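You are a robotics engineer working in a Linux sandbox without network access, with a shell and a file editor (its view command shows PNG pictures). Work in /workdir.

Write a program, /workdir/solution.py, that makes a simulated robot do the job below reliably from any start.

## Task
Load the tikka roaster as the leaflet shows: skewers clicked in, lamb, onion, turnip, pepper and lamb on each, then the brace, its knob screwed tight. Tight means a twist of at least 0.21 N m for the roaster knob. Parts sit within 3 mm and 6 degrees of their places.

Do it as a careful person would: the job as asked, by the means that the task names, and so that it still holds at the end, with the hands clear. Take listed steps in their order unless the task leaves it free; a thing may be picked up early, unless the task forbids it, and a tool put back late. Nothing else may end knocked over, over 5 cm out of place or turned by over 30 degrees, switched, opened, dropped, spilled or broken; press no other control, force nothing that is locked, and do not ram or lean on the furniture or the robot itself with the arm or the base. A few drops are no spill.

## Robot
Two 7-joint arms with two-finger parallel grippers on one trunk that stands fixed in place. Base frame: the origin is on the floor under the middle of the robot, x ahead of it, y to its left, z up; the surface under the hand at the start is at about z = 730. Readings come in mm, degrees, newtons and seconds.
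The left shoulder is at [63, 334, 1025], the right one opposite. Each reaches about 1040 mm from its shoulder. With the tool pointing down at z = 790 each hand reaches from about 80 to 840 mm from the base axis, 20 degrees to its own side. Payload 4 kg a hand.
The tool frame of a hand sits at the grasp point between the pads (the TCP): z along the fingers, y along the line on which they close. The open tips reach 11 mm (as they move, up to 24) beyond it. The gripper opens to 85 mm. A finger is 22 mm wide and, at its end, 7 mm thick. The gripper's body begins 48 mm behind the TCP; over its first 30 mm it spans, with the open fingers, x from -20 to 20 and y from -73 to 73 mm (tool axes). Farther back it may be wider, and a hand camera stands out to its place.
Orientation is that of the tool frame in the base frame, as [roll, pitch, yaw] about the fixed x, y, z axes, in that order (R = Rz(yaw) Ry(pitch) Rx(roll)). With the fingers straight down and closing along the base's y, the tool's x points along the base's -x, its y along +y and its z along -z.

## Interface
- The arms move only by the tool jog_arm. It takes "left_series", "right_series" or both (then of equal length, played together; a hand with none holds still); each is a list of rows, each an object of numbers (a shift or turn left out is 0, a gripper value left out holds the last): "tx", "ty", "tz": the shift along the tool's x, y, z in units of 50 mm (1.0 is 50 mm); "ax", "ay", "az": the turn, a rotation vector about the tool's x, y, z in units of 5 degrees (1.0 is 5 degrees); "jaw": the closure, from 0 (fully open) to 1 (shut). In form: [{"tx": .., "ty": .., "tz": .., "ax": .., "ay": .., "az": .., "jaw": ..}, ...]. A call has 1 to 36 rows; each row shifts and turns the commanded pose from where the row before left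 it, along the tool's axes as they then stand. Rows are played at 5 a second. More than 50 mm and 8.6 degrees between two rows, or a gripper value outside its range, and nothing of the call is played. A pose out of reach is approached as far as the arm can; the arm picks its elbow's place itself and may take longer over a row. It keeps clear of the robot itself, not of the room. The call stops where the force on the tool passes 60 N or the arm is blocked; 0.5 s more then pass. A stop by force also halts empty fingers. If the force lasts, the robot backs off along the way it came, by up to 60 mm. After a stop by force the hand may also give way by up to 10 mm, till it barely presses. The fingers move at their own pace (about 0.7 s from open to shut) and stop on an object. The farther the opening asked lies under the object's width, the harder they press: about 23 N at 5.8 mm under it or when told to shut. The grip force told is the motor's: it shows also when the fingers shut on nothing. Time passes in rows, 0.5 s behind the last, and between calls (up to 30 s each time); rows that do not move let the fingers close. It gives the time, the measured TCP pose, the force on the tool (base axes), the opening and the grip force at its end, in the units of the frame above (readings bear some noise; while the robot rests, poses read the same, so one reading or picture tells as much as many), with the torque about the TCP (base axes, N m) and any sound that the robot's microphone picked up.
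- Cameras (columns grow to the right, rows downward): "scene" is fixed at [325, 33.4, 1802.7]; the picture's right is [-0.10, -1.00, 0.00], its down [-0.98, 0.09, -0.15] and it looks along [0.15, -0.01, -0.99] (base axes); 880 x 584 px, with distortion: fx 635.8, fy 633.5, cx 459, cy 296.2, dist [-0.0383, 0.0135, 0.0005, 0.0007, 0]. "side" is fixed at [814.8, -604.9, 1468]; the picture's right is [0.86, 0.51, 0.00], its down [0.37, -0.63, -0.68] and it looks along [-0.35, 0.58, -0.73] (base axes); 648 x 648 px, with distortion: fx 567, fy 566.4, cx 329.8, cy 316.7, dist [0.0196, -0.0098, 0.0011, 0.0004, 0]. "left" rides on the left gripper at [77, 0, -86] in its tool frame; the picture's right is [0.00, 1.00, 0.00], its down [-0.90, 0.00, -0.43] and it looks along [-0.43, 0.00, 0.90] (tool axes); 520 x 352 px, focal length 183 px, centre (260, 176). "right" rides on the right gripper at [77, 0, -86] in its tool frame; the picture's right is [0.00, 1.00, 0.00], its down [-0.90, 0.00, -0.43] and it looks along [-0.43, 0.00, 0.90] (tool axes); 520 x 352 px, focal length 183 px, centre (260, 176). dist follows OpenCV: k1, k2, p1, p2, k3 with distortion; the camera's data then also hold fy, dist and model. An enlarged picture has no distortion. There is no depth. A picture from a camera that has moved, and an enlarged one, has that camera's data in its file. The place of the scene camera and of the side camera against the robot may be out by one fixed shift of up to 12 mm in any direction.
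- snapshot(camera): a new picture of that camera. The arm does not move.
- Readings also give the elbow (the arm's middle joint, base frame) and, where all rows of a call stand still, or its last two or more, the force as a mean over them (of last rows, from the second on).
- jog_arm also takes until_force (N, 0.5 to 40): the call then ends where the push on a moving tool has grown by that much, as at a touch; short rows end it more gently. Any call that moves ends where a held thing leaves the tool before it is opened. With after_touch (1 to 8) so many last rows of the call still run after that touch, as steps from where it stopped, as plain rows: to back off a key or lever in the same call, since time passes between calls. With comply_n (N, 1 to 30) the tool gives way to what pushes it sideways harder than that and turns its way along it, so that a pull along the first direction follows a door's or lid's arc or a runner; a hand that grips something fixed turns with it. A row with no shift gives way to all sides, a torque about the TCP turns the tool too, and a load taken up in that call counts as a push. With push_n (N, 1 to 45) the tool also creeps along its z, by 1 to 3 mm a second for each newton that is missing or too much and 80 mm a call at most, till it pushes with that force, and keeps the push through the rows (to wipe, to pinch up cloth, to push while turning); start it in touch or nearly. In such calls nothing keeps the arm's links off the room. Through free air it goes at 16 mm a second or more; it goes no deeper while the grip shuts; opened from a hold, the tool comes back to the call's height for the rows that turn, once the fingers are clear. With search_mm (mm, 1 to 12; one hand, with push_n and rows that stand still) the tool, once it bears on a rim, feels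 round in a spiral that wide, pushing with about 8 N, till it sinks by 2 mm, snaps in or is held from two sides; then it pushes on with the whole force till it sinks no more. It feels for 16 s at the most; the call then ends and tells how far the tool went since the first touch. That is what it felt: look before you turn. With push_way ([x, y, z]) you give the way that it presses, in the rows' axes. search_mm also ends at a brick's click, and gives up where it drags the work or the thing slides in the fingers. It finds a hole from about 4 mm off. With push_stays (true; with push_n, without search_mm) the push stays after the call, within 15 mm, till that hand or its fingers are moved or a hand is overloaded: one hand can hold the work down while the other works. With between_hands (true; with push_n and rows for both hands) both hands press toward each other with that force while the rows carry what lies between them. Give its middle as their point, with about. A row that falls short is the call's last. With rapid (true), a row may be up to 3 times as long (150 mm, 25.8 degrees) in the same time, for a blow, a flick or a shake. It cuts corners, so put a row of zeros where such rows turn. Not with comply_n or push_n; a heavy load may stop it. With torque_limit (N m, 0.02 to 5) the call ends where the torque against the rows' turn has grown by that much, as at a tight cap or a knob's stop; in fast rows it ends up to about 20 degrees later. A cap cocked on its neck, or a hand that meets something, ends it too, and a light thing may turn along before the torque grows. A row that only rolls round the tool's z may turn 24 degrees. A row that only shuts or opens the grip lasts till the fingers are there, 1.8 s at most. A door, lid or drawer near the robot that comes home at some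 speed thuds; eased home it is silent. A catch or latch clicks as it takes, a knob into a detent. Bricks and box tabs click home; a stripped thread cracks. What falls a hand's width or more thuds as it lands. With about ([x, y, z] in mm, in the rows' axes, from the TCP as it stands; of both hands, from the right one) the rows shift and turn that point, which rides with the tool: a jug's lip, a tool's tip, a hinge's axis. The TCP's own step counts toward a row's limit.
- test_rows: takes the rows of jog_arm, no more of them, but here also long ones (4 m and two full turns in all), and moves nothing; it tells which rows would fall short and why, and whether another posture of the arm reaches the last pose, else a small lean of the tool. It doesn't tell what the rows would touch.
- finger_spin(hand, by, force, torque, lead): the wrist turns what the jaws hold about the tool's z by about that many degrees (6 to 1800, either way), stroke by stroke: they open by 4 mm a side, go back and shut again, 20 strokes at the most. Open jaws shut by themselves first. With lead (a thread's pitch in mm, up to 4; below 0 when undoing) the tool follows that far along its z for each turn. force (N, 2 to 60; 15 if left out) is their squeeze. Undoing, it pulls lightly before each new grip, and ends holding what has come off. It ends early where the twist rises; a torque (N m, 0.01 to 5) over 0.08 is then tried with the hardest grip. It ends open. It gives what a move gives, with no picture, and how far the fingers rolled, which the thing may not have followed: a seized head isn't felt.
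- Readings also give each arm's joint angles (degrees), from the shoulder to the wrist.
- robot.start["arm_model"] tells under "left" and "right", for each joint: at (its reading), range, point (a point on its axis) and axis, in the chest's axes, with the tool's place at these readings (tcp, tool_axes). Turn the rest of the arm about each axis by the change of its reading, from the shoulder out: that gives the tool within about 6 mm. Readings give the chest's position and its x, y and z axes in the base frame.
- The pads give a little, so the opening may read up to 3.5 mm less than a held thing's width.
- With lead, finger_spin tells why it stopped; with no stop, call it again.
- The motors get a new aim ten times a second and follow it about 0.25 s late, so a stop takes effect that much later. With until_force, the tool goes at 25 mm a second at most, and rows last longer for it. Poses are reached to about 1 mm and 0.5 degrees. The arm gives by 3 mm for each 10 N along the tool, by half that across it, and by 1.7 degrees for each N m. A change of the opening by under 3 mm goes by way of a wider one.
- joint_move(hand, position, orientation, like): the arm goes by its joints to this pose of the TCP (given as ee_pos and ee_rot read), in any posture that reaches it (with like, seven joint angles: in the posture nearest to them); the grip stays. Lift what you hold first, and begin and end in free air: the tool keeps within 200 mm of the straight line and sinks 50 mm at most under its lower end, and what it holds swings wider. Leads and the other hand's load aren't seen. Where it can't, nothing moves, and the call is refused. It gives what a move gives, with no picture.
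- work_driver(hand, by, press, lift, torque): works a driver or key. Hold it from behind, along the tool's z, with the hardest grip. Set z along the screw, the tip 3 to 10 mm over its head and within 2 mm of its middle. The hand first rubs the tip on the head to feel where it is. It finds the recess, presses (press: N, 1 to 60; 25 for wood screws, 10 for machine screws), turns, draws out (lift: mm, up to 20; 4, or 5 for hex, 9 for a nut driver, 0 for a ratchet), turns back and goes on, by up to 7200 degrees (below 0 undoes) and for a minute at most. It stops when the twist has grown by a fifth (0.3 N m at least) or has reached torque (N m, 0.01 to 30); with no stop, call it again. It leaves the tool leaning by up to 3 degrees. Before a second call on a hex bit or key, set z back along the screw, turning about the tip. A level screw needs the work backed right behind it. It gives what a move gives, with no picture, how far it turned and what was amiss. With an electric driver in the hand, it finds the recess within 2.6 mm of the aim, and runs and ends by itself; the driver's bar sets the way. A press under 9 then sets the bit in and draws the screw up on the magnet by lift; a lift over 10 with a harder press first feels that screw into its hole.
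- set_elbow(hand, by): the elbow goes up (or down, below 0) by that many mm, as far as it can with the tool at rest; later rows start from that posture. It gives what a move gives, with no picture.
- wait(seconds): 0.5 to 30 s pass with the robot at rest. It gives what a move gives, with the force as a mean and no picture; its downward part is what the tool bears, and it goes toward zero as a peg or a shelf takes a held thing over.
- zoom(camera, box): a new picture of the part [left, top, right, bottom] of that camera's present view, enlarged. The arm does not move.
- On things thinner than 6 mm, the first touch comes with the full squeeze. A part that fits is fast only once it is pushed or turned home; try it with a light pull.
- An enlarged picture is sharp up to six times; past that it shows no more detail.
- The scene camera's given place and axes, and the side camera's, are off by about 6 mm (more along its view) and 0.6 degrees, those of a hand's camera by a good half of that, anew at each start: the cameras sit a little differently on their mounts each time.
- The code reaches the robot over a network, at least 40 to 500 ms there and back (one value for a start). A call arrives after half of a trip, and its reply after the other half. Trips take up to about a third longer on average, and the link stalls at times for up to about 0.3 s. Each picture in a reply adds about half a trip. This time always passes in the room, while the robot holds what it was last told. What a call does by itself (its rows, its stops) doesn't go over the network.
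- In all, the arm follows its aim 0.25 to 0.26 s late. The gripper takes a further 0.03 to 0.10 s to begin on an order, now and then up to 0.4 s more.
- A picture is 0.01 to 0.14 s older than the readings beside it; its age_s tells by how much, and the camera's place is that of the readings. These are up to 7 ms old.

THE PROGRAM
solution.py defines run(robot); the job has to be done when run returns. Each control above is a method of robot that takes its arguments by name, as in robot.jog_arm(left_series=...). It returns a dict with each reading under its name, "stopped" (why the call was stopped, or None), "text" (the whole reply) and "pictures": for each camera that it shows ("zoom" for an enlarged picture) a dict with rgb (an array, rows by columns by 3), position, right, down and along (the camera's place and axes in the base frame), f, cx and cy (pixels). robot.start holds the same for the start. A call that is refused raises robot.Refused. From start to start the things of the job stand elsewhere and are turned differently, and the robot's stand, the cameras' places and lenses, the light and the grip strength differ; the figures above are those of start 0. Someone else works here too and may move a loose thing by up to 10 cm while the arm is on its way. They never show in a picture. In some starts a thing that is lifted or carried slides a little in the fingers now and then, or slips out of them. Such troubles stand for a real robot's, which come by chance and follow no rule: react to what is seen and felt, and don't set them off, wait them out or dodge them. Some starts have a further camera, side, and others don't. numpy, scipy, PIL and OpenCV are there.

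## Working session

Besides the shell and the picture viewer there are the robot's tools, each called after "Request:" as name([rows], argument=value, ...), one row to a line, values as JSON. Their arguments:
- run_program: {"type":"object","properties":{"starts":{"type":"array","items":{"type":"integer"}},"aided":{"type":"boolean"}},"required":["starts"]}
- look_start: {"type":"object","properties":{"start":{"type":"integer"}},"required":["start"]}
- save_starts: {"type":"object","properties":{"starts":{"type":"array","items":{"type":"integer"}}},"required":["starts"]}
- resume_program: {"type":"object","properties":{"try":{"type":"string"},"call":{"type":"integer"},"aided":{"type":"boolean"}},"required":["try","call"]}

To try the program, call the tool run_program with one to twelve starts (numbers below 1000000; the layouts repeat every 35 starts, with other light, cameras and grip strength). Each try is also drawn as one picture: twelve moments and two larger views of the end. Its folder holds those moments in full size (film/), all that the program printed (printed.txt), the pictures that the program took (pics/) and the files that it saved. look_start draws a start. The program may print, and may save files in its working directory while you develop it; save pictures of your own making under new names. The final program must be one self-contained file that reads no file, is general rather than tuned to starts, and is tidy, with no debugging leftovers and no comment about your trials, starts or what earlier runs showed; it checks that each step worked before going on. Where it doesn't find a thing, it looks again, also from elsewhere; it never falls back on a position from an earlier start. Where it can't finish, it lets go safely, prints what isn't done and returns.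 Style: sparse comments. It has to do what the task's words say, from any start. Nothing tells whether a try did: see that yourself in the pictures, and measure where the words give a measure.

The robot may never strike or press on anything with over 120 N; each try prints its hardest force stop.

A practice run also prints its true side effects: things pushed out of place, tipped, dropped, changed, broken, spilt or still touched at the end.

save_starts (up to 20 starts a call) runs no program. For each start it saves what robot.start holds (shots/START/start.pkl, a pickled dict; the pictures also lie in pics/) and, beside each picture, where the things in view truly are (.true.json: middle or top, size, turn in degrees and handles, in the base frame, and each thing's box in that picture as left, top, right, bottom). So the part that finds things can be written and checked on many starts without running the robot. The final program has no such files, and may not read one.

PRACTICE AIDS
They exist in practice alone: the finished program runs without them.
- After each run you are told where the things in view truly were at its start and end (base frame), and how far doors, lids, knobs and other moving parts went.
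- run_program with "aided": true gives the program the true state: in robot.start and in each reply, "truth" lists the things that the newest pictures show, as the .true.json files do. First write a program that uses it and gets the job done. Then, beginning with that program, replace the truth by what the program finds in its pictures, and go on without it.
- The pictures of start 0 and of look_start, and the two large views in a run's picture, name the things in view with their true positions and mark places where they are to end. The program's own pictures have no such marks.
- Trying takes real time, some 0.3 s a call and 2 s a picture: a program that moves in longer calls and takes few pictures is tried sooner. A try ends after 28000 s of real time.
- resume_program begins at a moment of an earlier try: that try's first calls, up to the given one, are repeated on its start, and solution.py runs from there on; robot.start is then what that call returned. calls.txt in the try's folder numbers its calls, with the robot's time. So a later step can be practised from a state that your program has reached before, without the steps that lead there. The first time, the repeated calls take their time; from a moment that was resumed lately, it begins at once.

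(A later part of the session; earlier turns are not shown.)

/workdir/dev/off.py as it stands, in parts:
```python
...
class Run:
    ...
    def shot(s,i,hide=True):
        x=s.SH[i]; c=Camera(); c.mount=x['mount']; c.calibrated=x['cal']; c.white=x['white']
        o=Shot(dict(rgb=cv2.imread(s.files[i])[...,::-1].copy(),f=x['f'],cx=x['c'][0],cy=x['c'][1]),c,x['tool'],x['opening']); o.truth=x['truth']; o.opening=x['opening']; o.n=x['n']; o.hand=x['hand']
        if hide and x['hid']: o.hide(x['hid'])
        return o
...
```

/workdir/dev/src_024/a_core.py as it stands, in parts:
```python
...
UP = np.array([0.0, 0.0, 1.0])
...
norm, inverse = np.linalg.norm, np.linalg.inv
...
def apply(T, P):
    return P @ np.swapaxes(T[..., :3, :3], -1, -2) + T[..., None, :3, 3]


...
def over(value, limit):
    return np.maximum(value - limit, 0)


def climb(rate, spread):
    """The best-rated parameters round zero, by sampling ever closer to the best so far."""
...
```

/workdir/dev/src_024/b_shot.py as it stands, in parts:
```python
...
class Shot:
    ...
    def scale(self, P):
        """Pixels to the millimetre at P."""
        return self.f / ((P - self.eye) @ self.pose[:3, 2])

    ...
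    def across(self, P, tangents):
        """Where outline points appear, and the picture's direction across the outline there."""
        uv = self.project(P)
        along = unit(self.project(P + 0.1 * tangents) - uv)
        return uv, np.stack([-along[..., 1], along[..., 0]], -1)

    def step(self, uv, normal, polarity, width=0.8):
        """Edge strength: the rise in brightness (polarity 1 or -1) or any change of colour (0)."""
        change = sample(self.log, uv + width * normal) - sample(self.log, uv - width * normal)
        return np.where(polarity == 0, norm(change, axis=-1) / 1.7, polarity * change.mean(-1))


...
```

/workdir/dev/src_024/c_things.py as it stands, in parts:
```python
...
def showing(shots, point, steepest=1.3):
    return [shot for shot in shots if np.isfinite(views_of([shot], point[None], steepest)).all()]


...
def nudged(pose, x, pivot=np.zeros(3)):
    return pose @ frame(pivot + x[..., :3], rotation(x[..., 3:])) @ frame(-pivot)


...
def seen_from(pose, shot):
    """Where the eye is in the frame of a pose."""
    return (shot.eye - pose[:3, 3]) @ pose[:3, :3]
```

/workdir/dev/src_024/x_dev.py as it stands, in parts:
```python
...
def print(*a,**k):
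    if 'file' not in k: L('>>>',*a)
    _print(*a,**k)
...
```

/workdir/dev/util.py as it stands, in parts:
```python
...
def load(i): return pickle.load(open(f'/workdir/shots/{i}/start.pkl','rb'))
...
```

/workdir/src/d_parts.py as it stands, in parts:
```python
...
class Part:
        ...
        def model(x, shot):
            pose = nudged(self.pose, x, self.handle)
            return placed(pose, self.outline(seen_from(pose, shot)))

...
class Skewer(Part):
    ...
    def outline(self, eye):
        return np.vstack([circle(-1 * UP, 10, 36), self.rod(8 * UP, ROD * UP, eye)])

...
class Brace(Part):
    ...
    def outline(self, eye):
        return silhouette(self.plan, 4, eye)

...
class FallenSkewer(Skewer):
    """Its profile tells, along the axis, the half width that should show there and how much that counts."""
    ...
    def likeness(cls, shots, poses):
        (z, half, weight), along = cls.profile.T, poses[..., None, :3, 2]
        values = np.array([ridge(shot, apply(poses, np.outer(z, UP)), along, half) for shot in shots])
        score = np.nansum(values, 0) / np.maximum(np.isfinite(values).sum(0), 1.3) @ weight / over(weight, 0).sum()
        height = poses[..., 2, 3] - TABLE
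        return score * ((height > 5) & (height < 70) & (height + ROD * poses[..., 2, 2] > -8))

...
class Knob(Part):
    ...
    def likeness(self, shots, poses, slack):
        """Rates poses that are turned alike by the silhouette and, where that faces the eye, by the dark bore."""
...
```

```bash
cd /workdir/dev; export OMP_NUM_THREADS=1 OPENBLAS_NUM_THREADS=1; cat s36.py; awk '$1>418 && $1<424 || $1>345 && $1<418' ../runs/024_start2/log.txt | grep -vE "swing|roaster q|route" | cut -c1-150;  awk '$1>239 && $1<272' ../runs/024_start3/log.txt | grep -vE "swing|roaster q|route" | cut -c1-150; awk '$1>540 && $1<565' ../runs/024_start9/log.txt | grep -vE "swing|roaster q|route" | cut -c1-150; python s36.py 4 024_9:32 024_9:33 024_9:61 024_9:62 024_3:24 024_3:25 024_3:26 024_3:27 024_6:79 024_6:81 024_0:42 024_0:44
```

```text
from off import *
ims=[]
for a in sys.argv[2:]:
    n,pics=a.split(':'); r=Run(n)
    for i in map(int,pics.split(',')):
        s=r.shot(i); im=draw(s,None,1)
        cv2.putText(im,'%s %d'%(n,i),(2,14),0,.5,(255,255,0)); ims.append(im)
montage(ims,int(sys.argv[1]),'/workdir/v/a.png')
 350.1  161   glide 1 dq 49 off 19 miss 2.5 [385.7   2.3 952. ] h1 t-5
 359.9  166    jog_arm | stopped in row 12 (right hand): touch [387.4   3.3 770.5] F [ 0.2 -0.3  0.9]
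 367.0  170 CHOOSE FallenSkewer [357.1   4.  754.8] doubt 0.62 lean 95 left 1
 367.0  170   picking skewer cost 4.37 l [406.4   4.8 757.7] h-179 t35 open 20 held [39.  -0.  30.5] skew 0  4.1s
 387.9  178   locate skewer True [362.  -25.2 746.6] d [  4.9 -29.2  -8.3] lean 93 [1.09]  pic 50
 387.9  178   picking skewer cost 3.83 l [403.1 -16.1 755.5] h-166 t48 open 20 held [21.2 -0.  37.5] skew 0  3.0s
 396.8  181   locate skewer True [361.7 -26.1 740.8] d [-0.2 -0.9 -5.7] lean 90 [1.08]  pic 51
 396.8  181   picking skewer cost 3.80 l [406.2 -15.8 756.1] h-166 t45 open 20 held [21.2 -0.  43.1] skew -0  2.2s
 408.6  185    jog_arm | stopped in row 8 (left hand): touch [406.3 -16.4 755. ] F [0.3 0.8 0.6]
 409.9  186   at grip off [ 0.1 -0.6 -1.1]
 411.5  187   grasp skewer w 4.7 F 35.0 force [ 0.4 -0.7  0.1]
 421.2  189    jog_arm heard: thud | stopped in row 26 (left hand): the held thing left the tool [511.3  71.3 988. ] F [ 0.   0.8 -0.4]
 421.2  189 >>> Trying again: the skewer left the fingers.
 422.9  190 CHOOSE FallenSkewer [524.2 -68.6 752.9] doubt 0.76 lean 94 left 1
 422.9  190   picking skewer cost 6.34 l [558.9 -54.8 761. ] h-176 t34 open 20 held [26.  0. 28.] skew 0  2.8s
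 239.5  140   confirm skewer True [0.78, 0.91] pic 41
 239.5  140 CHOOSE FallenSkewer [468.5 -28.3 740.4] doubt 0.76 lean 91 left 1
 239.5  140   picking skewer cost 9.26 r [541.1 -46.6 759.2] h-9 t-13 open 20 held [-68.5  -0.   35.6] skew 0 RELAY 1.3s
 246.8  146   locate skewer True [468.8 -29.2 740. ] d [ 0.3 -0.8 -0.5] lean 89 [0.63]  pic 44
 246.8  146   picking skewer cost 7.56 r [545.2 -48.3 759.8] h-7 t-24 open 20 held [-63.4  -0.   50.8] skew 0 RELAY 1.5s
 254.6  149   locate skewer True [468.7 -29.1 739.9] d [-0.1  0.  -0.1] lean 89 [0.55]  pic 45
 254.6  149   picking skewer cost 7.42 r [545.3 -48.3 759.8] h-7 t-24 open 20 held [-63.4  -0.   51.1] skew 0 RELAY 1.1s
 264.3  151    jog_arm | stopped in row 7 (right hand): touch [544.7 -48.8 767.5] F [ 1.1 -0.6  0.3]
 265.3  152   at grip off [-0.7 -0.6  7.8]
 266.7  153   grasp skewer w 0.1 F 34.9 force [-0.3  0.3  2.5]
 268.0  154 >>> Trying again: the fingers missed the skewer.
 270.8  155 CHOOSE FallenSkewer [468.6 -29.8 743.5] doubt 0.80 lean 89 left 1
 270.8  155   picking skewer cost 10.25 r [544.  -51.6 761.3] h-3 t-24 open 20 held [-63.4   0.   49.7] skew 0 RELAY 1.3s
 541.9  245   follow skewer 2 SLID d [25.2  0.  24.2] turn [  0.1 -24.8  -0. ] []  pic 61
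 551.7  247   glide 1 dq 138 off 142 miss 0.7 [ 350.   319.6 1010.6] h0 t-0
 561.0  249 LETGO skewer
```

View /workdir/v/a.png

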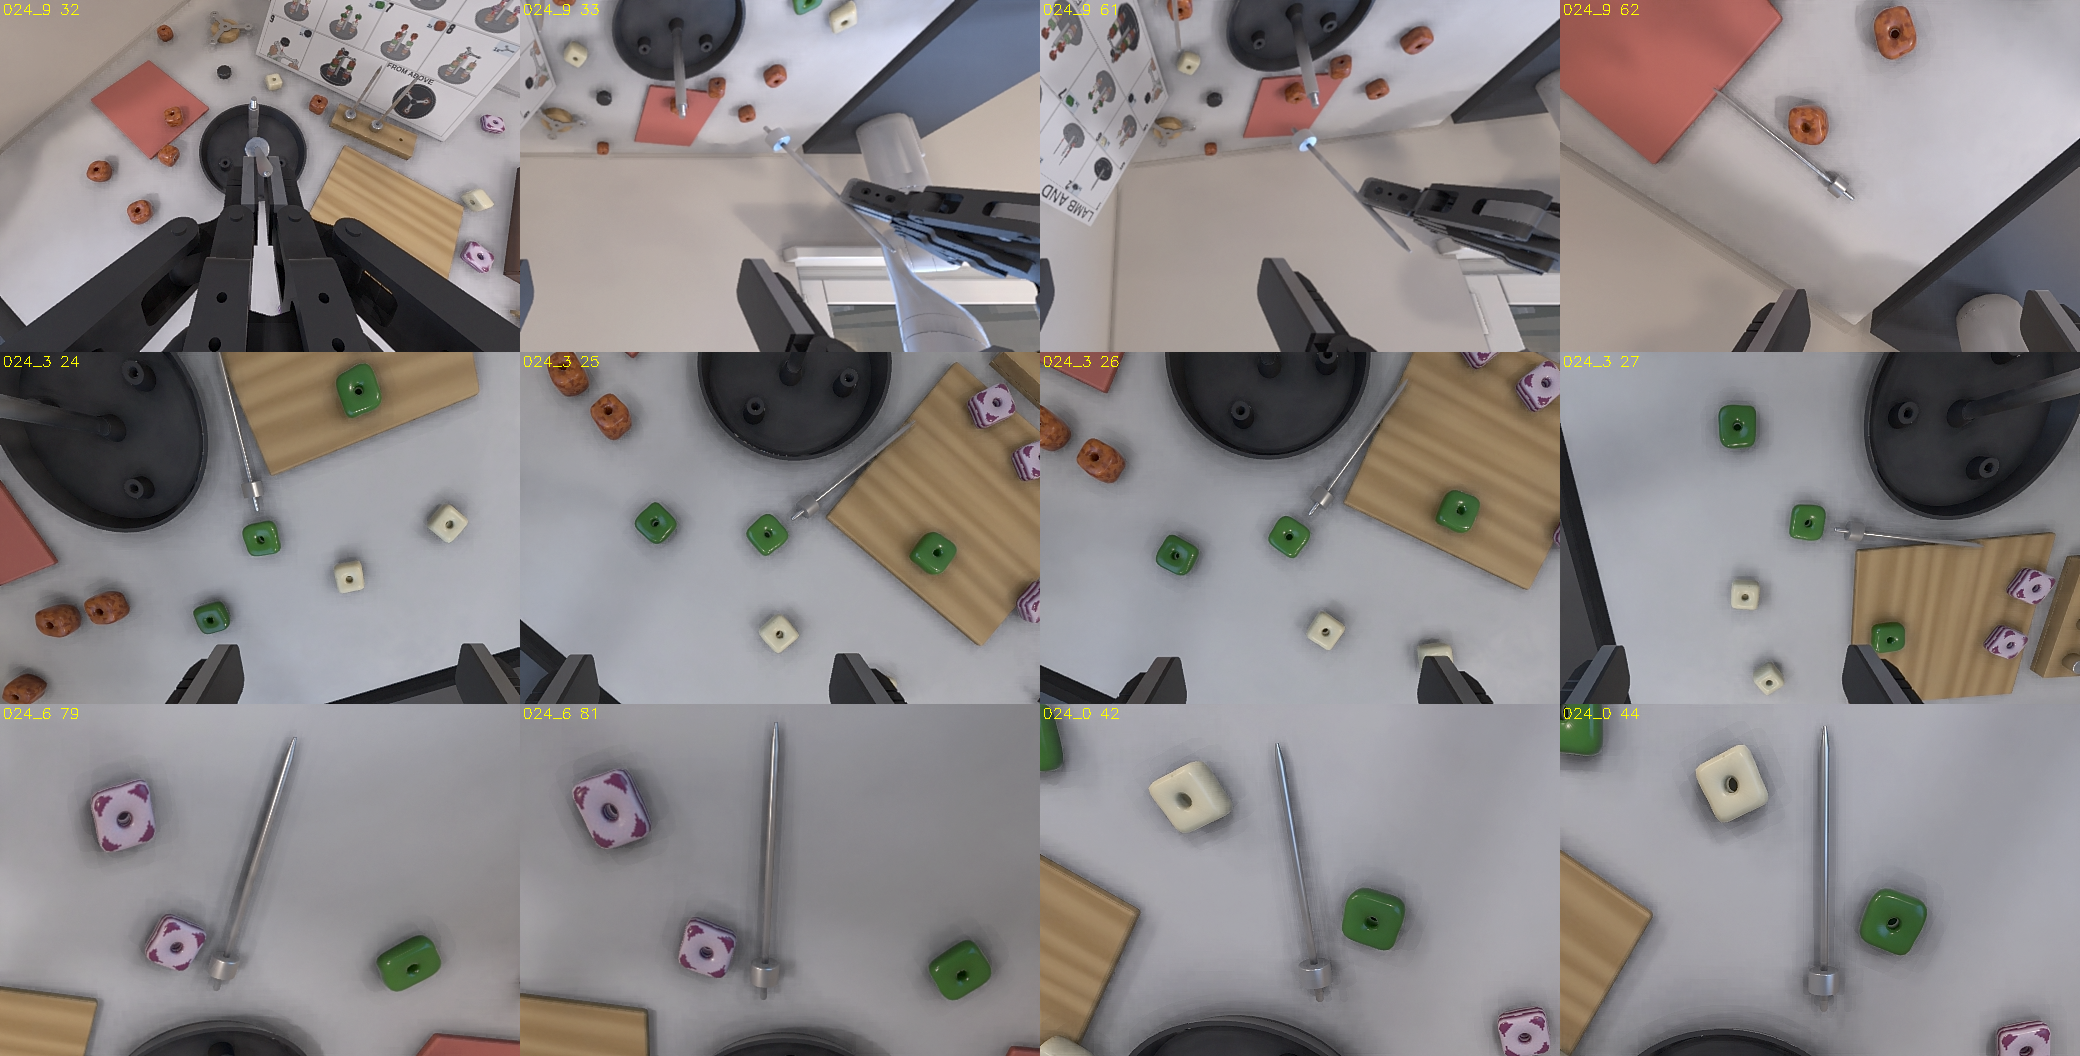

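```bash
cd /workdir/dev; export OMP_NUM_THREADS=1 OPENBLAS_NUM_THREADS=1; cat > rod8.py <<'E'
from off import *
D=pickle.load(open('/tmp/r5a.pkl','rb'))+pickle.load(open('/tmp/r5b.pkl','rb'))
TRUE=[0,1,2,5,6,7,9,10,13,15,16,18,22,23,25,26,28,31,32,34,36,39,40,41,42,43,45,48,50,54,56,59]; DUP=[11,19,35,37,49,52,53,55,27,38,51,12,60,17]
k=0; ims=[]; R={}; data_=[]
for nm,sh,C in D:
    kept=[]
    for pose,d,f in sorted(C,key=lambda c:c[1]-c[2]['lik']):
        m=apply(pose,55*UP[None])[0]
        if any(norm(m-o)<24 for o in kept): continue
        kept.append(m)
        if d-f['lik']<0.45:
            if any(norm(m-o[1])<5 and o[0]==nm for o in ims): continue
            ims.append((nm,m))
            if k not in DUP: data_.append(('T' if k in TRUE else 'F',str(k),nm,sh,pose))
            k+=1
for nm,picks in (('024_0',None),('024_6',None),('024_3',None),('024_2',None),('024_5',None),('023_5',None)):
    r=Run(nm)
    for e in r.EV:
        if e['name']=='locate' and e['kind']=='FallenSkewer' and len(e['shots'])==2: data_.append(('?','%s:%d%s'%(nm,e['shots'][-1],'+' if e['res'] else '-'),nm,e['shots'],e['after']))
pickle.dump(data_,open('/tmp/rodset.pkl','wb')); print(len(data_))
E
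python rod8.py
cat > rod9.py <<'E'
from off import *
D=pickle.load(open('/tmp/rodset.pkl','rb'))[int(sys.argv[1])::2]; R={}; out=[]
def crisp(shot,model,poses,slack,scale,k,gap):
    P,tan=apply(poses,model[:,:3]),model[:,3:6]@np.swapaxes(poses[...,:3,:3],-1,-2)
    uv,n=shot.across(P,tan); sc=shot.scale(P)[...,None]; w=np.maximum(slack*sc,0.8)
    on=shot.step(uv,n,model[:,6],w)
    if k: on=over(on,k*np.fmin(shot.step(uv+gap*sc*n,n,model[:,6],w),shot.step(uv-gap*sc*n,n,model[:,6],w)))
    return np.tanh(on/scale)
V=[(.15,0,0),(.06,0,0),(.06,1,3),(.04,1.5,3),(.04,1.5,2),(.025,2,3)]
for lab,name,nm,sh,pose in D:
    r=R.setdefault(nm,Run(nm)); p=FallenSkewer(pose); S=showing([r.shot(i) for i in sh],p.middle,2); row=[]
    if len(S)<2: continue
    for v in V:
        p.pose=pose
        def poses(x): return nudged(p.pose,x,p.focus)
        def rate(x,slack,part=slice(None)):
            o=[]
            for s in S:
                m=p.outline(seen_from(p.pose,s))[part]; m=m[np.isfinite(m[:,0])]; t=crisp(s,m,poses(x),slack,*v); o.append(np.nansum(t,-1)/np.maximum(np.isfinite(t).sum(-1),.5*len(m)))
            return np.mean(o,0)
        for slack in (1.0,.45): p.pose=poses(climb(lambda x:rate(x,slack),slack*np.array([2,2,4,2,2,0])))
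        row.append((rate(np.zeros(6),.45,slice(34)),rate(np.zeros(6),.45,slice(34,None)),p.likeness(S,p.pose),p.pose))
    out.append((lab,name,row))
pickle.dump(out,open('/tmp/r9_%s.pkl'%sys.argv[1],'wb'))
E
python rod9.py 0 & python rod9.py 1; wait; python - <<'E'
import pickle,numpy as np
O=pickle.load(open('/tmp/r9_0.pkl','rb'))+pickle.load(open('/tmp/r9_1.pkl','rb'))
for v in range(6):
    T=np.sort([r[v][0]+r[v][1] for l,n,r in O if l=='T']); F=np.sort([r[v][0]+r[v][1] for l,n,r in O if l=='F'])
    print(v,T[:9].round(2),F[-7:].round(2))
for l,n,r in O:
    if l=='?': print(n.ljust(12),*['%.2f/%.2f'%x[:2] for x in r],'lik %.2f'%r[3][2],r[3][3][:3,3].round(),'%.0f'%np.degrees(np.arccos(r[3][3][2,2])))
E
```

```text
71
0 [1.   1.15 1.19 1.25 1.26 1.32 1.36 1.4  1.42] [1.15 1.15 1.17 1.3  1.4  1.47 1.5 ]
1 [1.47 1.62 1.67 1.7  1.72 1.72 1.79 1.8  1.81] [1.53 1.6  1.65 1.67 1.75 1.77 1.84]
2 [1.09 1.26 1.28 1.39 1.42 1.45 1.53 1.6  1.61] [1.21 1.21 1.25 1.38 1.39 1.44 1.49]
3 [1.   1.11 1.23 1.34 1.4  1.41 1.57 1.6  1.62] [1.15 1.21 1.21 1.25 1.32 1.42 1.46]
4 [0.88 0.97 1.19 1.32 1.33 1.49 1.56 1.57 1.58] [1.09 1.09 1.12 1.28 1.31 1.4  1.41]
5 [0.98 1.04 1.16 1.28 1.33 1.34 1.52 1.58 1.58] [1.09 1.14 1.14 1.16 1.33 1.38 1.4 ]
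024_0:63+    0.64/0.41 0.87/0.70 0.77/0.53 0.76/0.54 0.75/0.51 0.72/0.52 lik 0.42 [429.  53. 735.] 91
024_6:30+    0.78/0.72 0.95/0.91 0.91/0.80 0.93/0.78 0.91/0.80 0.95/0.74 lik 0.74 [581.   9. 748.] 74
024_6:66-    0.62/0.19 0.83/0.35 0.79/0.26 0.79/0.30 0.80/0.28 0.81/0.35 lik 0.44 [541. -41. 743.] 93
024_6:100+   0.54/0.49 0.78/0.78 0.54/0.67 0.54/0.68 0.47/0.67 0.55/0.73 lik 0.44 [417.  45. 736.] 95
024_3:44+    0.67/0.65 0.91/0.87 0.75/0.76 0.75/0.80 0.78/0.78 0.76/0.80 lik 0.64 [467. -28. 738.] 86
024_3:80+    0.59/0.69 0.86/0.78 0.71/0.64 0.71/0.58 0.70/0.58 0.63/0.66 lik 0.19 [431. -26. 739.] 89
024_3:180-   0.56/0.37 0.67/0.64 0.58/0.48 0.59/0.50 0.56/0.43 0.58/0.53 lik 0.18 [610. 146. 757.] 2
024_3:246-   0.50/0.38 0.62/0.69 0.56/0.37 0.58/0.36 0.63/0.37 0.60/0.35 lik 0.33 [624. 134. 765.] 5
024_2:85+    0.60/0.63 0.83/0.83 0.68/0.68 0.67/0.72 0.73/0.72 0.71/0.75 lik 0.00 [ 527. -428.  732.] 83
024_2:124+   0.67/0.47 0.88/0.68 0.74/0.53 0.78/0.48 0.73/0.53 0.69/0.56 lik 0.51 [427. -11. 740.] 90
024_5:44+    0.68/0.59 0.94/0.82 0.74/0.72 0.64/0.75 0.73/0.72 0.61/0.77 lik 0.51 [445. -17. 739.] 96
024_0:44-    0.59/0.46 0.84/0.71 0.67/0.57 0.63/0.61 0.64/0.62 0.61/0.61 lik 0.00 [430.  55. 732.] 90
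024_0:83+    0.64/0.47 0.88/0.72 0.78/0.58 0.79/0.58 0.64/0.53 0.75/0.60 lik 0.51 [428.  53. 740.] 96
024_6:60+    0.67/0.58 0.87/0.83 0.76/0.67 0.78/0.68 0.74/0.66 0.75/0.68 lik 0.00 [586. -82. 739.] 101
024_6:81-    0.70/0.37 0.87/0.67 0.80/0.47 0.83/0.49 0.82/0.49 0.84/0.52 lik 0.00 [422.  45. 729.] 88
024_6:120+   0.57/0.37 0.81/0.63 0.64/0.53 0.67/0.56 0.71/0.53 0.68/0.59 lik 0.59 [421.  45. 740.] 92
024_3:48+    0.69/0.64 0.85/0.86 0.76/0.72 0.76/0.72 0.71/0.74 0.72/0.71 lik 0.56 [469. -29. 740.] 88
024_3:124+   0.60/0.64 0.81/0.82 0.65/0.59 0.72/0.60 0.66/0.64 0.72/0.59 lik 0.08 [427. -10. 740.] 90
024_3:199-   0.54/0.37 0.48/0.81 0.52/0.43 0.59/0.39 0.50/0.40 0.61/0.41 lik 0.03 [ 511. -366.  765.] 105
024_2:44+    0.76/0.55 0.90/0.84 0.82/0.67 0.83/0.67 0.85/0.71 0.83/0.65 lik 0.75 [577. -54. 748.] 94
024_2:54-    0.07/0.63 0.15/0.80 0.12/0.61 0.06/0.68 0.07/0.66 0.08/0.63 lik 0.07 [529. -77. 756.] 88
024_2:117-   0.70/0.31 0.95/0.51 0.76/0.38 0.70/0.43 0.89/0.30 0.72/0.39 lik 0.00 [642.  13. 717.] 78
```

```bash
cd /workdir; wc -l src/*.py; cat src/h_job.py
```

```text
   133 src/a_core.py
   324 src/b_shot.py
    85 src/c_things.py
   537 src/d_parts.py
   258 src/e_scene.py
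   164 src/f_arm.py
   236 src/g_plan.py
   525 src/h_job.py
   159 src/x_dev.py
  2421 total


TILES = [[0, 0, 312, 211], [208, 0, 520, 211]]
SURVEY_SHIFTS = [(0, 0), (50, -80), (-40, 30), (70, 40)]
TIGHT = 0.3


class Unfinished(Exception):
    """The job can't be carried on."""


class Job:
    def __init__(self, robot):
        readings = dict(robot.start)
        self.arms = [Arm(robot, readings, name) for name in ("right", "left")]
        self.scene = Scene(wall=frame(self.arms[1].kinematics.shoulder + [0, 150, 0]))
        self.roaster = self.scene.roaster
        self.planner = Planner(self.scene, self.arms)
        self.surveys, self.screwed, self.entering, self.lost = 0, 0, None, None
        self.troubles = Setback, robot.Refused, ValueError, IndexError, cv2.error

    # Moving

    def withdraw(self, arm):
        """Brings a hand up to hovering height, by the way it went down."""
        legs = [(pose, step) for pose, step in zip(arm.way_out, (12, 40)) if pose[2, 3] > arm.tool[2, 3] + 3]
        arm.way_out = []
        if legs:
            arm.move(*legs)
        free = raised(arm.tool, extremities(arm.opening, arm.load, arm.load and arm.load.held))
        if free[2, 3] > arm.tool[2, 3] + 15:
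            arm.move((free, 25))

    def go(self, arm, path):
        """Takes a hand to the start of a path by its joints; while that is refused, it moves on into the open."""
        self.withdraw(arm)
        for roundabout in (False, True) * 3:
            *stops, end = self.planner.route(arm, path, roundabout)
            try:
                if arm.load and arm.load.firm and not roundabout:
                    arm.glide([*stops, end])
                    stops = []
                for posture in stops:
                    arm.swing(arm.kinematics.forward(posture)[2], posture)
                if np.abs(end - arm.joints).max() > 24:
                    arm.swing(path[0], end)
                elif norm(arm.tool - path[0]) > 0.5:
                    arm.move((path[0], 45))
                return
            except arm.robot.Refused:
                if roundabout:
                    toward = np.array([490, 150 * arm.side, HOVER + 220]) - arm.tool[:3, 3]
                    arm.jog((shifted(arm.tool, np.clip(toward, -90, 110)), 35))
        arm.move((path[0], 35))

    def park(self, arm):
        if not arm.resting:
            self.go(arm, arm.rest[None])

    def travel(self, arm, path):
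        if self.surveys or arm.name == "left":
            self.park(self.planner.other(arm))
        self.go(arm, path)

    # Looking

    def photograph(self):
        """Wide and enlarged pictures of the whole counter, from other places each time."""
        shift = SURVEY_SHIFTS[self.surveys % len(SURVEY_SHIFTS)]
        wide, tiles = [], []
        for arm, y in zip(self.arms, (-130, 270)):
            shots = []
            for x, tilt in ((370, 0), (570, 25)):
                self.travel(arm, frame([x + shift[0], y + shift[1], TABLE + 280], down(0, tilt))[None])
                if arm.opening < 80:
                    arm.set_opening(OPEN)
                shots += [arm.look(box=box) for box in (None, *TILES)]
            if not self.surveys:
                arm.camera.balance(shots, grid(np.array([380, 100, TABLE]), (110, 330), 8))
            wide += shots[::3]
            tiles += [shot for shot in shots if shot not in wide]
        self.surveys += 1
        return wide, tiles

    def take_stock(self, wide, tiles):
        self.scene.parts = [part for kind in dict.fromkeys(self.roaster.lacking())
                            for part in self.scene.search(kind, tiles)]
        points = grid(np.array([430, 60, TABLE]), (130, 300), 4)
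        self.scene.bare = points, colour_share("bare", wide, points)

    def get_to_know(self):
        for _ in SURVEY_SHIFTS:
            wide, tiles = self.photograph()
            (wall, wall_seen), (leaflet, leaflet_seen) = find_wall(wide[2:]), find_leaflet(wide)
            if wall_seen > 0.4 and leaflet_seen > 0.4 and self.roaster.find(wide):
                break
        else:
            raise Unfinished("the roaster and its leaflet weren't found")
        self.scene.wall, self.scene.leaflet = wall, leaflet
        for arm in self.arms[::-1]:
            self.calibrate(arm)
        self.scene.wall, self.scene.leaflet = find_wall(wide[2:])[0], find_leaflet(wide)[0]
        self.take_stock(wide, tiles)

    def look_round(self, arm, point, radius):
        """Pictures of a place from four sides."""
        shots = []
        for turn, tilt, aside in ((-60, 5, 90), (0, 45, -70), (0, 22, 0), (60, 5, -90)):
            turned, more = (a.ravel() for a in np.meshgrid(np.arange(-60, 61, 15), np.arange(-20, 31, 10)))
            R = down(bearing(point - arm.kinematics.shoulder) + turn + turned, tilt + more)
            poses = viewpoint(point, R, tilt + more - 14, HOVER + 15, aside)
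            self.travel(arm, self.planner.best_view(arm, poses, (turned / 80) ** 2 + (more / 25) ** 2)[None])
            if arm.opening < 80:
                arm.set_opening(OPEN)
            shots.append(arm.look(point, radius))
        return shots

    def calibrate(self, arm):
        """Finds how the hand's camera sits on its mount, from several views of the empty roaster."""
        for _ in range(4):
            if self.roaster.calibrate(arm.camera, self.look_round(arm, self.roaster.at + 25 * UP, 125)):
                return
            shot = arm.look()
            self.scene.mask(shot, loaded=False)
            if not self.roaster.find([shot]):
                self.roaster.find(self.photograph()[0])
        raise Unfinished(f"the {arm.name} camera couldn't be set by the roaster")

    def see_roaster(self, arm):
        """Brings the roaster's place up to date; returns the picture, or None if it had been moved."""
        shot = arm.look_past_load(self.roaster.at + 30 * UP, 125)
        if self.roaster.refit(shot, [4, 2.5, 1.5, 1]):
            return None if self.roaster.find_turn([shot], 1, 0.2) else shot
        for _ in range(3):
            if self.scene.find_roaster([arm.look_past_load()]):
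                return None
            arm.move((self.planner.best_view(arm, shifted(arm.tool, 70 * ALL_ROUND[..., 0] + 20 * UP)), 40))
        raise Setback("the roaster is out of sight")

    def see_load(self, arm, view):
        """Looks how a hand's load sits in its fingers."""
        part, watcher = arm.load, self.planner.other(arm)
        plan = self.planner.watching(watcher, arm) if view is BESIDE else None
        if view is BLIND or plan and plan.cost > 8:
            return
        shots = [arm.look(part.middle, part.radius)]
        if plan:
            self.go(watcher, plan.path)
            shots.append(watcher.look(part.middle, part.radius + 30))
            shots[-1].hide(apply(arm.tool, box_corners(hand_boxes(arm.opening))))
            self.park(watcher)
        part.follow(arm.tool, shots)
        arm.play([{}])

    def look_again(self, kind, point):
        """Searches the neighbourhood of a point afresh for parts of a kind."""
        point = np.clip(point, COUNTER - [240, 300, -15], COUNTER + [130, 220, 15])
        shots = self.look_round(self.arms[int(point[1] > self.roaster.at[1])], point, 170)
        self.see_dish(shots)
        found = self.scene.search(kind, shots, point, 230)
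        self.scene.parts = found + [part for part in self.scene.parts
                                    if not (isinstance(part, kind) and any(part.beside(new) for new in found))]

    def choose(self, kind):
        """The next part of a kind; an awkward one goes first, while there is a choice of places for it."""
        needed = self.roaster.lacking().count(kind)
        for again in range(2 * len(SURVEY_SHIFTS)):
            known = sorted((part for part in self.scene.parts if isinstance(part, kind)), key=self.scene.doubt)
            known = [part for part in known[:needed] if self.scene.doubt(part) < (1.5 if again > 1 else 0.8)]
            if len(known) == needed or known and (self.lost is None or again > 1):
                self.lost = None
                return max(known, key=lambda part: lean(part.pose) / 90 + self.roaster.holds(part.at)
                           - 2 * self.scene.doubt(part))
            if again == 0 and self.lost is not None:
                self.look_again(kind, self.lost)
            elif again % 3 == 2:
                self.look_again(kind, self.roaster.at)
            else:
                wide, tiles = self.photograph()
                self.see_dish(wide)
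                self.take_stock(wide, tiles)
        raise Unfinished(f"no {kind.kind} was found")

    def lose(self, part):
        self.scene.parts.remove(part)
        self.lost = part.middle

    def see_dish(self, shots):
        """Checks by its rim that the roaster still stands where it stood."""
        before = self.roaster.pose
        rim = placed(before, self.roaster.outline(UP)[:72])
        shots = [shot for shot in shots if np.isfinite(views_of([shot], rim[:, :3], 1.4)).mean() > 0.5]
        if shots and edge_score(shots, rim, np.eye(4), 3) < 0.35:
            self.scene.find_roaster(shots)

    # Taking

    def examine(self, plan, part):
        """Two close views of a part, the second from above the grip."""
        arm, hover = plan.arm, plan.path[0]
        ways, far = ALL_ROUND[..., 0], 80 + 8 * part.vagueness
        aside = self.planner.best_view(arm, shifted(hover, far * ways), 2 - 2 * np.abs(ways @ hover[:3, 1]))
        self.travel(arm, np.array([aside, *plan.path]))
        if arm.opening < 60:
            arm.set_opening(70)
        shots = [arm.look(part.middle, max(part.radius, 75))]
        arm.move((hover, 40))
        self.see_dish([arm.look()])
        return shots + [arm.look(part.middle, max(part.radius, 75))]

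    def locate(self, part, shots):
        before = part.pose
        if not part.locate(self.scene, shots):
            part.pose = before
            self.lose(part)
            raise Setback(f"the {part.kind} isn't where it was seen")

    def plan_pick(self, part, keen):
        plan = self.planner.picking(part, self.roaster.goal(part), keen)
        if plan.cost > 16:
            raise Setback(f"there is no safe grip on the {part.kind}")
        return plan

    def pick(self, part):
        grip = np.zeros((4, 4))
        try:
            plan = self.plan_pick(part, 0.2)
            grip = plan.path[2]
            shots = self.examine(plan, part)
            self.locate(part, shots)
            plan = self.plan_pick(part, 0.5)
            for _ in range(2):
                arm, grip = plan.arm, plan.path[2]
                self.travel(arm, plan.path)
                arm.way_out = [plan.path[1], plan.path[0]]
                arm.move((plan.path[1], 35), opening=plan.opening)
                shots.append(arm.look(part.middle, part.radius))
                self.locate(part, shots)
                plan = self.plan_pick(part, 3)
                if plan.arm is arm and norm(turn_between(arm.tool, plan.path[1])) < 18:
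                    self.take(arm, part, plan)
                    return plan
            raise Setback(f"the way the {part.kind} lies is unclear")
        except Setback:
            self.scene.misses.append((type(part)(part.pose), grip))
            raise

    def take(self, arm, part, plan):
        _, near, grip = plan.path
        out = unit((near - grip)[:3, 3])
        if arm.distance_to(near) > 2 or abs(arm.opening - plan.opening) > 3:
            arm.move((near, 10), opening=plan.opening)
        part.handle, part.lay = plan.handle, part.pose[:3, :3]
        part.pose = grip @ plan.held
        overlap = fingertip(part.width) - apply(plan.held, part.handle[None])[0, 2]
        spare, further = max(part.thin * overlap, 4), 5 * (part.thin and overlap < 12)
        free = arm.jog((shifted(grip, 28 * out), 5), until_force=4) and arm.jog((shifted(grip, 5 * out), 4), until_force=4)
        if not (free and arm.jog((shifted(grip, -further * out), 1.5), until_force=3.5)):
            early = over((arm.tool - grip)[:3, 3] @ out, spare)
            if early > part.vagueness:
                raise Setback(f"a finger met something beside the {part.kind}")
            part.pose = shifted(part.pose, early * out)
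            arm.move((shifted(arm.tool, (fingertip(part.width) - fingertip(plan.opening) + 0.4) * out), 2))
        try:
            arm.grasp(part)
            if isinstance(part, Brace) and self.scene.puck is None and part.at[2] > TABLE + 15:
                self.grip_deeper(arm, part, plan.opening)
        except Setback:
            arm.set_opening(plan.opening)
            raise
        if type(part) is Skewer and part.origin is None and self.click(arm, arm.tool):
            arm.release(9)
            self.scene.parts.remove(part)
            self.roaster.add(part, inverse(self.roaster.pose) @ part.pose)
            raise Setback("this skewer stood in a socket and only had to be clicked in")
        self.withdraw(arm)

    def grip_deeper(self, arm, brace, opening):
        """Draws the brace out past the edge of its puck, where the fingers can reach below it."""
        start = arm.tool
        out = 17 * unit((apply(brace.pose, brace.handle[None])[0] - brace.at) * [1, 1, 0])
        drawn = shifted(start, out)
        deep = shifted(drawn, -12 * UP)
        room = self.planner.clearance(deep, opening, self.scene.obstacles(brace))
        self.scene.puck = brace.pose
        if room < 6:
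            return
        arm.move((shifted(start, 2.5 * UP), 2.5), (shifted(drawn, 2.5 * UP), 6), (shifted(drawn, 0.5 * UP), 1))
        arm.release(opening - brace.width)
        arm.jog((deep, 1.5), until_force=3.5)
        arm.way_out = [shifted(pose, out) for pose in arm.way_out]
        arm.grasp(brace)

    # Fitting

    def put_down(self, arm):
        part = arm.load
        self.see_load(arm, part.views[-1])
        plan = min((self.planner.placing(arm, part, part.held, goal) for goal in self.scene.resting_places(part)),
                   key=lambda plan: plan.cost)
        if plan.cost > 25:
            self.park(arm)
            return self.let_go(arm)
        _, over_it, above, low = plan.path
        self.travel(arm, plan.path[1:])
        arm.way_out = [above, over_it]
        arm.move((above, 30))
        arm.align(above)
        arm.jog((shifted(low, 8 * UP), 5), (shifted(low, -4 * UP), 1.5), until_force=3.5)
        arm.move((shifted(arm.tool, UP), 2))
        arm.release(12)
        self.withdraw(arm)

    def let_go(self, arm):
        """Lowers the load straight down till something bears it, and leaves it there."""
        part, arm.way_out = arm.load, [arm.tool]
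        lowest = apply(arm.tool, extremities(arm.opening, part, part.held))[:, 2].min()
        arm.jog((shifted(arm.tool, (TABLE - 3 - lowest) * UP), 5), until_force=3.5)
        arm.release(12)
        self.lose(part)
        self.withdraw(arm)

    @staticmethod
    def click(arm, seated):
        """Pushes a skewer home; returns whether it snapped in or bears a light pull."""
        arm.heard = ""
        arm.jog((shifted(seated, -10 * UP), 1.2), until_force=12)
        home = arm.tool[2, 3] - seated[2, 3] < 3.5
        return "snap" in arm.heard or home and not arm.jog((shifted(arm.tool, 7 * UP), 0.7), until_force=3)

    def enter(self, arm, part, goal, seated, height):
        """Lowers a part onto its seat; returns whether it got far enough to be let go."""
        def at(height):
            return shifted(seated, height * UP)

        if isinstance(part, Skewer):
            return arm.jog((at(goal.rise + 5), 4), until_force=5) and self.click(arm, seated)
        if isinstance(part, Piece):
            if arm.jog((at(goal.rise + 3), 5), (at(goal.rise - 16), 2), until_force=4):
                arm.jog((at(height), 5), until_force=6)
            return arm.tool[2, 3] - seated[2, 3] < goal.rise - 11
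        arm.jog((at(goal.rise + 3), 4), (at(-10), 1.2), until_force=4 if isinstance(part, Brace) else 12)
        return arm.tool[2, 3] - seated[2, 3] < max(goal.slack, 1.5)

    def bring(self, arm, plan, goal, view, nudge):
        """Carries the load to just above its seat; returns the tool's pose at the seat, or None if the roaster moved."""
        part = arm.load

        def aim():
            seated = self.roaster.pose @ plan.seat @ inverse(part.held)
            seated = shifted(seated, nudge * unit(np.cross(UP, seated[:3, 1])))
            above = shifted(seated, (goal.rise + part.leeway) * UP)
            arm.way_out = [above, raised(above, extremities(arm.opening, part, part.held), level=SAFE + 5)]
            return seated

        self.travel(arm, plan.path)
        self.see_load(arm, view)
        if self.see_roaster(arm) is None:
            return None
        aim()
        if isinstance(part, Skewer):
            arm.move((arm.way_out[1], 35))
            if not arm.jog((arm.way_out[0], 5), until_force=5):
                raise Setback("something stands in the skewer's way")
        else:
            arm.move((arm.way_out[1], 35), (arm.way_out[0], 25))
        if view is OWN and part.firm:
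            self.see_load(arm, view)
        shot = arm.look_past_load(self.roaster.at + 30 * UP, 125)
        in_view = np.isfinite(shot.colours(placed(self.roaster.pose, self.roaster.outline(UP))[:, :3])).mean()
        if in_view > 0.4 and not self.roaster.refit(shot, [2.5, 1.5, 1]):
            goal.shun(plan.seat)
            return None
        seated = aim()
        arm.align(arm.way_out[0])
        return seated

    def place(self, arm):
        part = arm.load
        goal, misses = self.roaster.goal(part), 0
        for _ in range(len(part.nudges) + 3):
            view = part.views[min(misses, len(part.views) - 1)]
            if view is BLIND:
                part.held = part.gripped
            plan = self.planner.placing(arm, part, part.held, goal)
            if plan.cost > 14 or misses == len(part.nudges):
                break
            self.entering = arm, part, plan
            try:
                seated = self.bring(arm, plan, goal, view, part.nudges[misses])
            except Setback:
                if not arm.holding:
                    raise
                goal.shun(plan.seat)
                continue
            if seated is None:
                continue
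            if self.enter(arm, part, goal, seated, plan.height):
                arm.release(9)
                if not self.confirm():
                    raise Setback(f"the {part.kind} doesn't show in its place")
                return
            print(f"The {part.kind} didn't go in; looking again.")
            self.withdraw(arm)
            misses += 1
        raise Setback(f"the {part.kind} couldn't be fitted from this grip")

    def confirm(self):
        """Looks whether the part last brought to the roaster sits there."""
        arm, part, plan = self.entering
        last_seen = part.pose
        self.withdraw(arm)
        if norm(turn_between(arm.tool, plan.path[0])) > 30:
            self.travel(arm, plan.path[:1])
        for aside in (0, 50, -50):
            arm.move((plan.path[0] @ frame([0, aside, 0]), 40), opening=70)
            shot = self.see_roaster(arm) or self.see_roaster(arm)
            part.pose = self.roaster.pose @ plan.seat
            seated = shot is not None and part.shows(shot)
            if seated:
                break
        self.entering = None
        if seated:
            self.scene.parts.remove(part)
            self.roaster.add(part, plan.seat)
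        else:
            part.pose = last_seen
            self.lose(part)
        return seated

    def tighten(self, knob):
        """Takes the knob on its stud from straight above and spins it down till the twist is reached."""
        held, goal = frame(16.5 * UP, spin(0, 180)), self.roaster.goal(knob)
        plans = {arm: self.planner.placing(arm, knob, held, goal) for arm in self.arms}
        arm = min(plans, key=lambda arm: plans[arm].cost + arm.resting)
        self.travel(arm, plans[arm].path)
        if self.see_roaster(arm) is None:
            raise Setback("the roaster has been moved")
        self.scene.parts.append(knob)
        self.roaster.knob, self.entering = None, (arm, knob, plans[arm])
        knob.pose = self.roaster.pose @ plans[arm].seat
        grip = knob.pose @ inverse(held)
        arm.way_out = [shifted(grip, 30 * UP)]
        arm.move((arm.way_out[0], 30), opening=50)
        arm.align(arm.way_out[0])
        if not arm.jog((grip, 3), until_force=4):
            raise Setback("a finger met something beside the knob")
        arm.grasp(knob)
        arm.load = None
        for _ in range(6):
            stopped = arm.call("finger_spin", hand=arm.name, by=1800, force=15, torque=TIGHT, lead=1.25)["stopped"]
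            if stopped:
                break
        self.screwed += (grip - arm.tool)[2, 3]
        arm.set_opening(50)
        if "torque" not in (stopped or "") or self.screwed < 2:
            raise Setback("the knob didn't come tight")
        self.roaster.tight = self.confirm()

    def recover(self):
        """Leaves both hands empty and lifted."""
        for arm in self.arms:
            if arm.load and arm.holding:
                self.entering = None
                self.withdraw(arm)
                self.put_down(arm)
            elif arm.load:
                if not self.entering or isinstance(arm.load, Skewer):
                    self.entering = None
                    self.lose(arm.load)
                arm.release(12)
            self.withdraw(arm)
        if self.entering:
            self.confirm()

    def advance(self):
        if self.roaster.knob:
            return self.tighten(self.roaster.knob)
        plan = self.pick(self.choose(self.roaster.lacking()[0]))
        if plan.relay:
            self.put_down(plan.arm)
        else:
            self.place(plan.arm)

    def carry_out(self):
        self.get_to_know()
        setbacks = 0
        while self.roaster.lacking():
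            left = len(self.roaster.lacking())
            try:
                self.recover()
                if setbacks % 4 == 3:
                    self.see_dish(self.photograph()[0])
                self.advance()
            except self.troubles as trouble:
                print(f"Trying again: {trouble}.")
            setbacks = 0 if len(self.roaster.lacking()) < left else setbacks + 1
            if setbacks > 10:
                raise Unfinished(f"the next {self.roaster.lacking()[0].kind} couldn't be fitted")

    def stand_back(self):
        """Lets go of whatever is held and takes both hands out of the way."""
        def attempt(step, *arguments):
            try:
                step(*arguments)
            except self.troubles as trouble:
                print(f"While standing back: {trouble}.")

        for _ in range(2):
            attempt(self.recover)
        for arm in self.arms:
            if arm.load:
                attempt(self.let_go, arm)
            attempt(self.park, arm)


def run(robot):
    job = Job(robot)
    try:
        job.carry_out()
    except (Unfinished, *job.troubles) as reason:
        print(f"Stopped: {reason}.")
    job.stand_back()
    lacking = [kind.kind for kind in job.roaster.lacking()]
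    print("Not done: " + ", ".join(lacking) if lacking else "The roaster is loaded and its knob is tight.")
```

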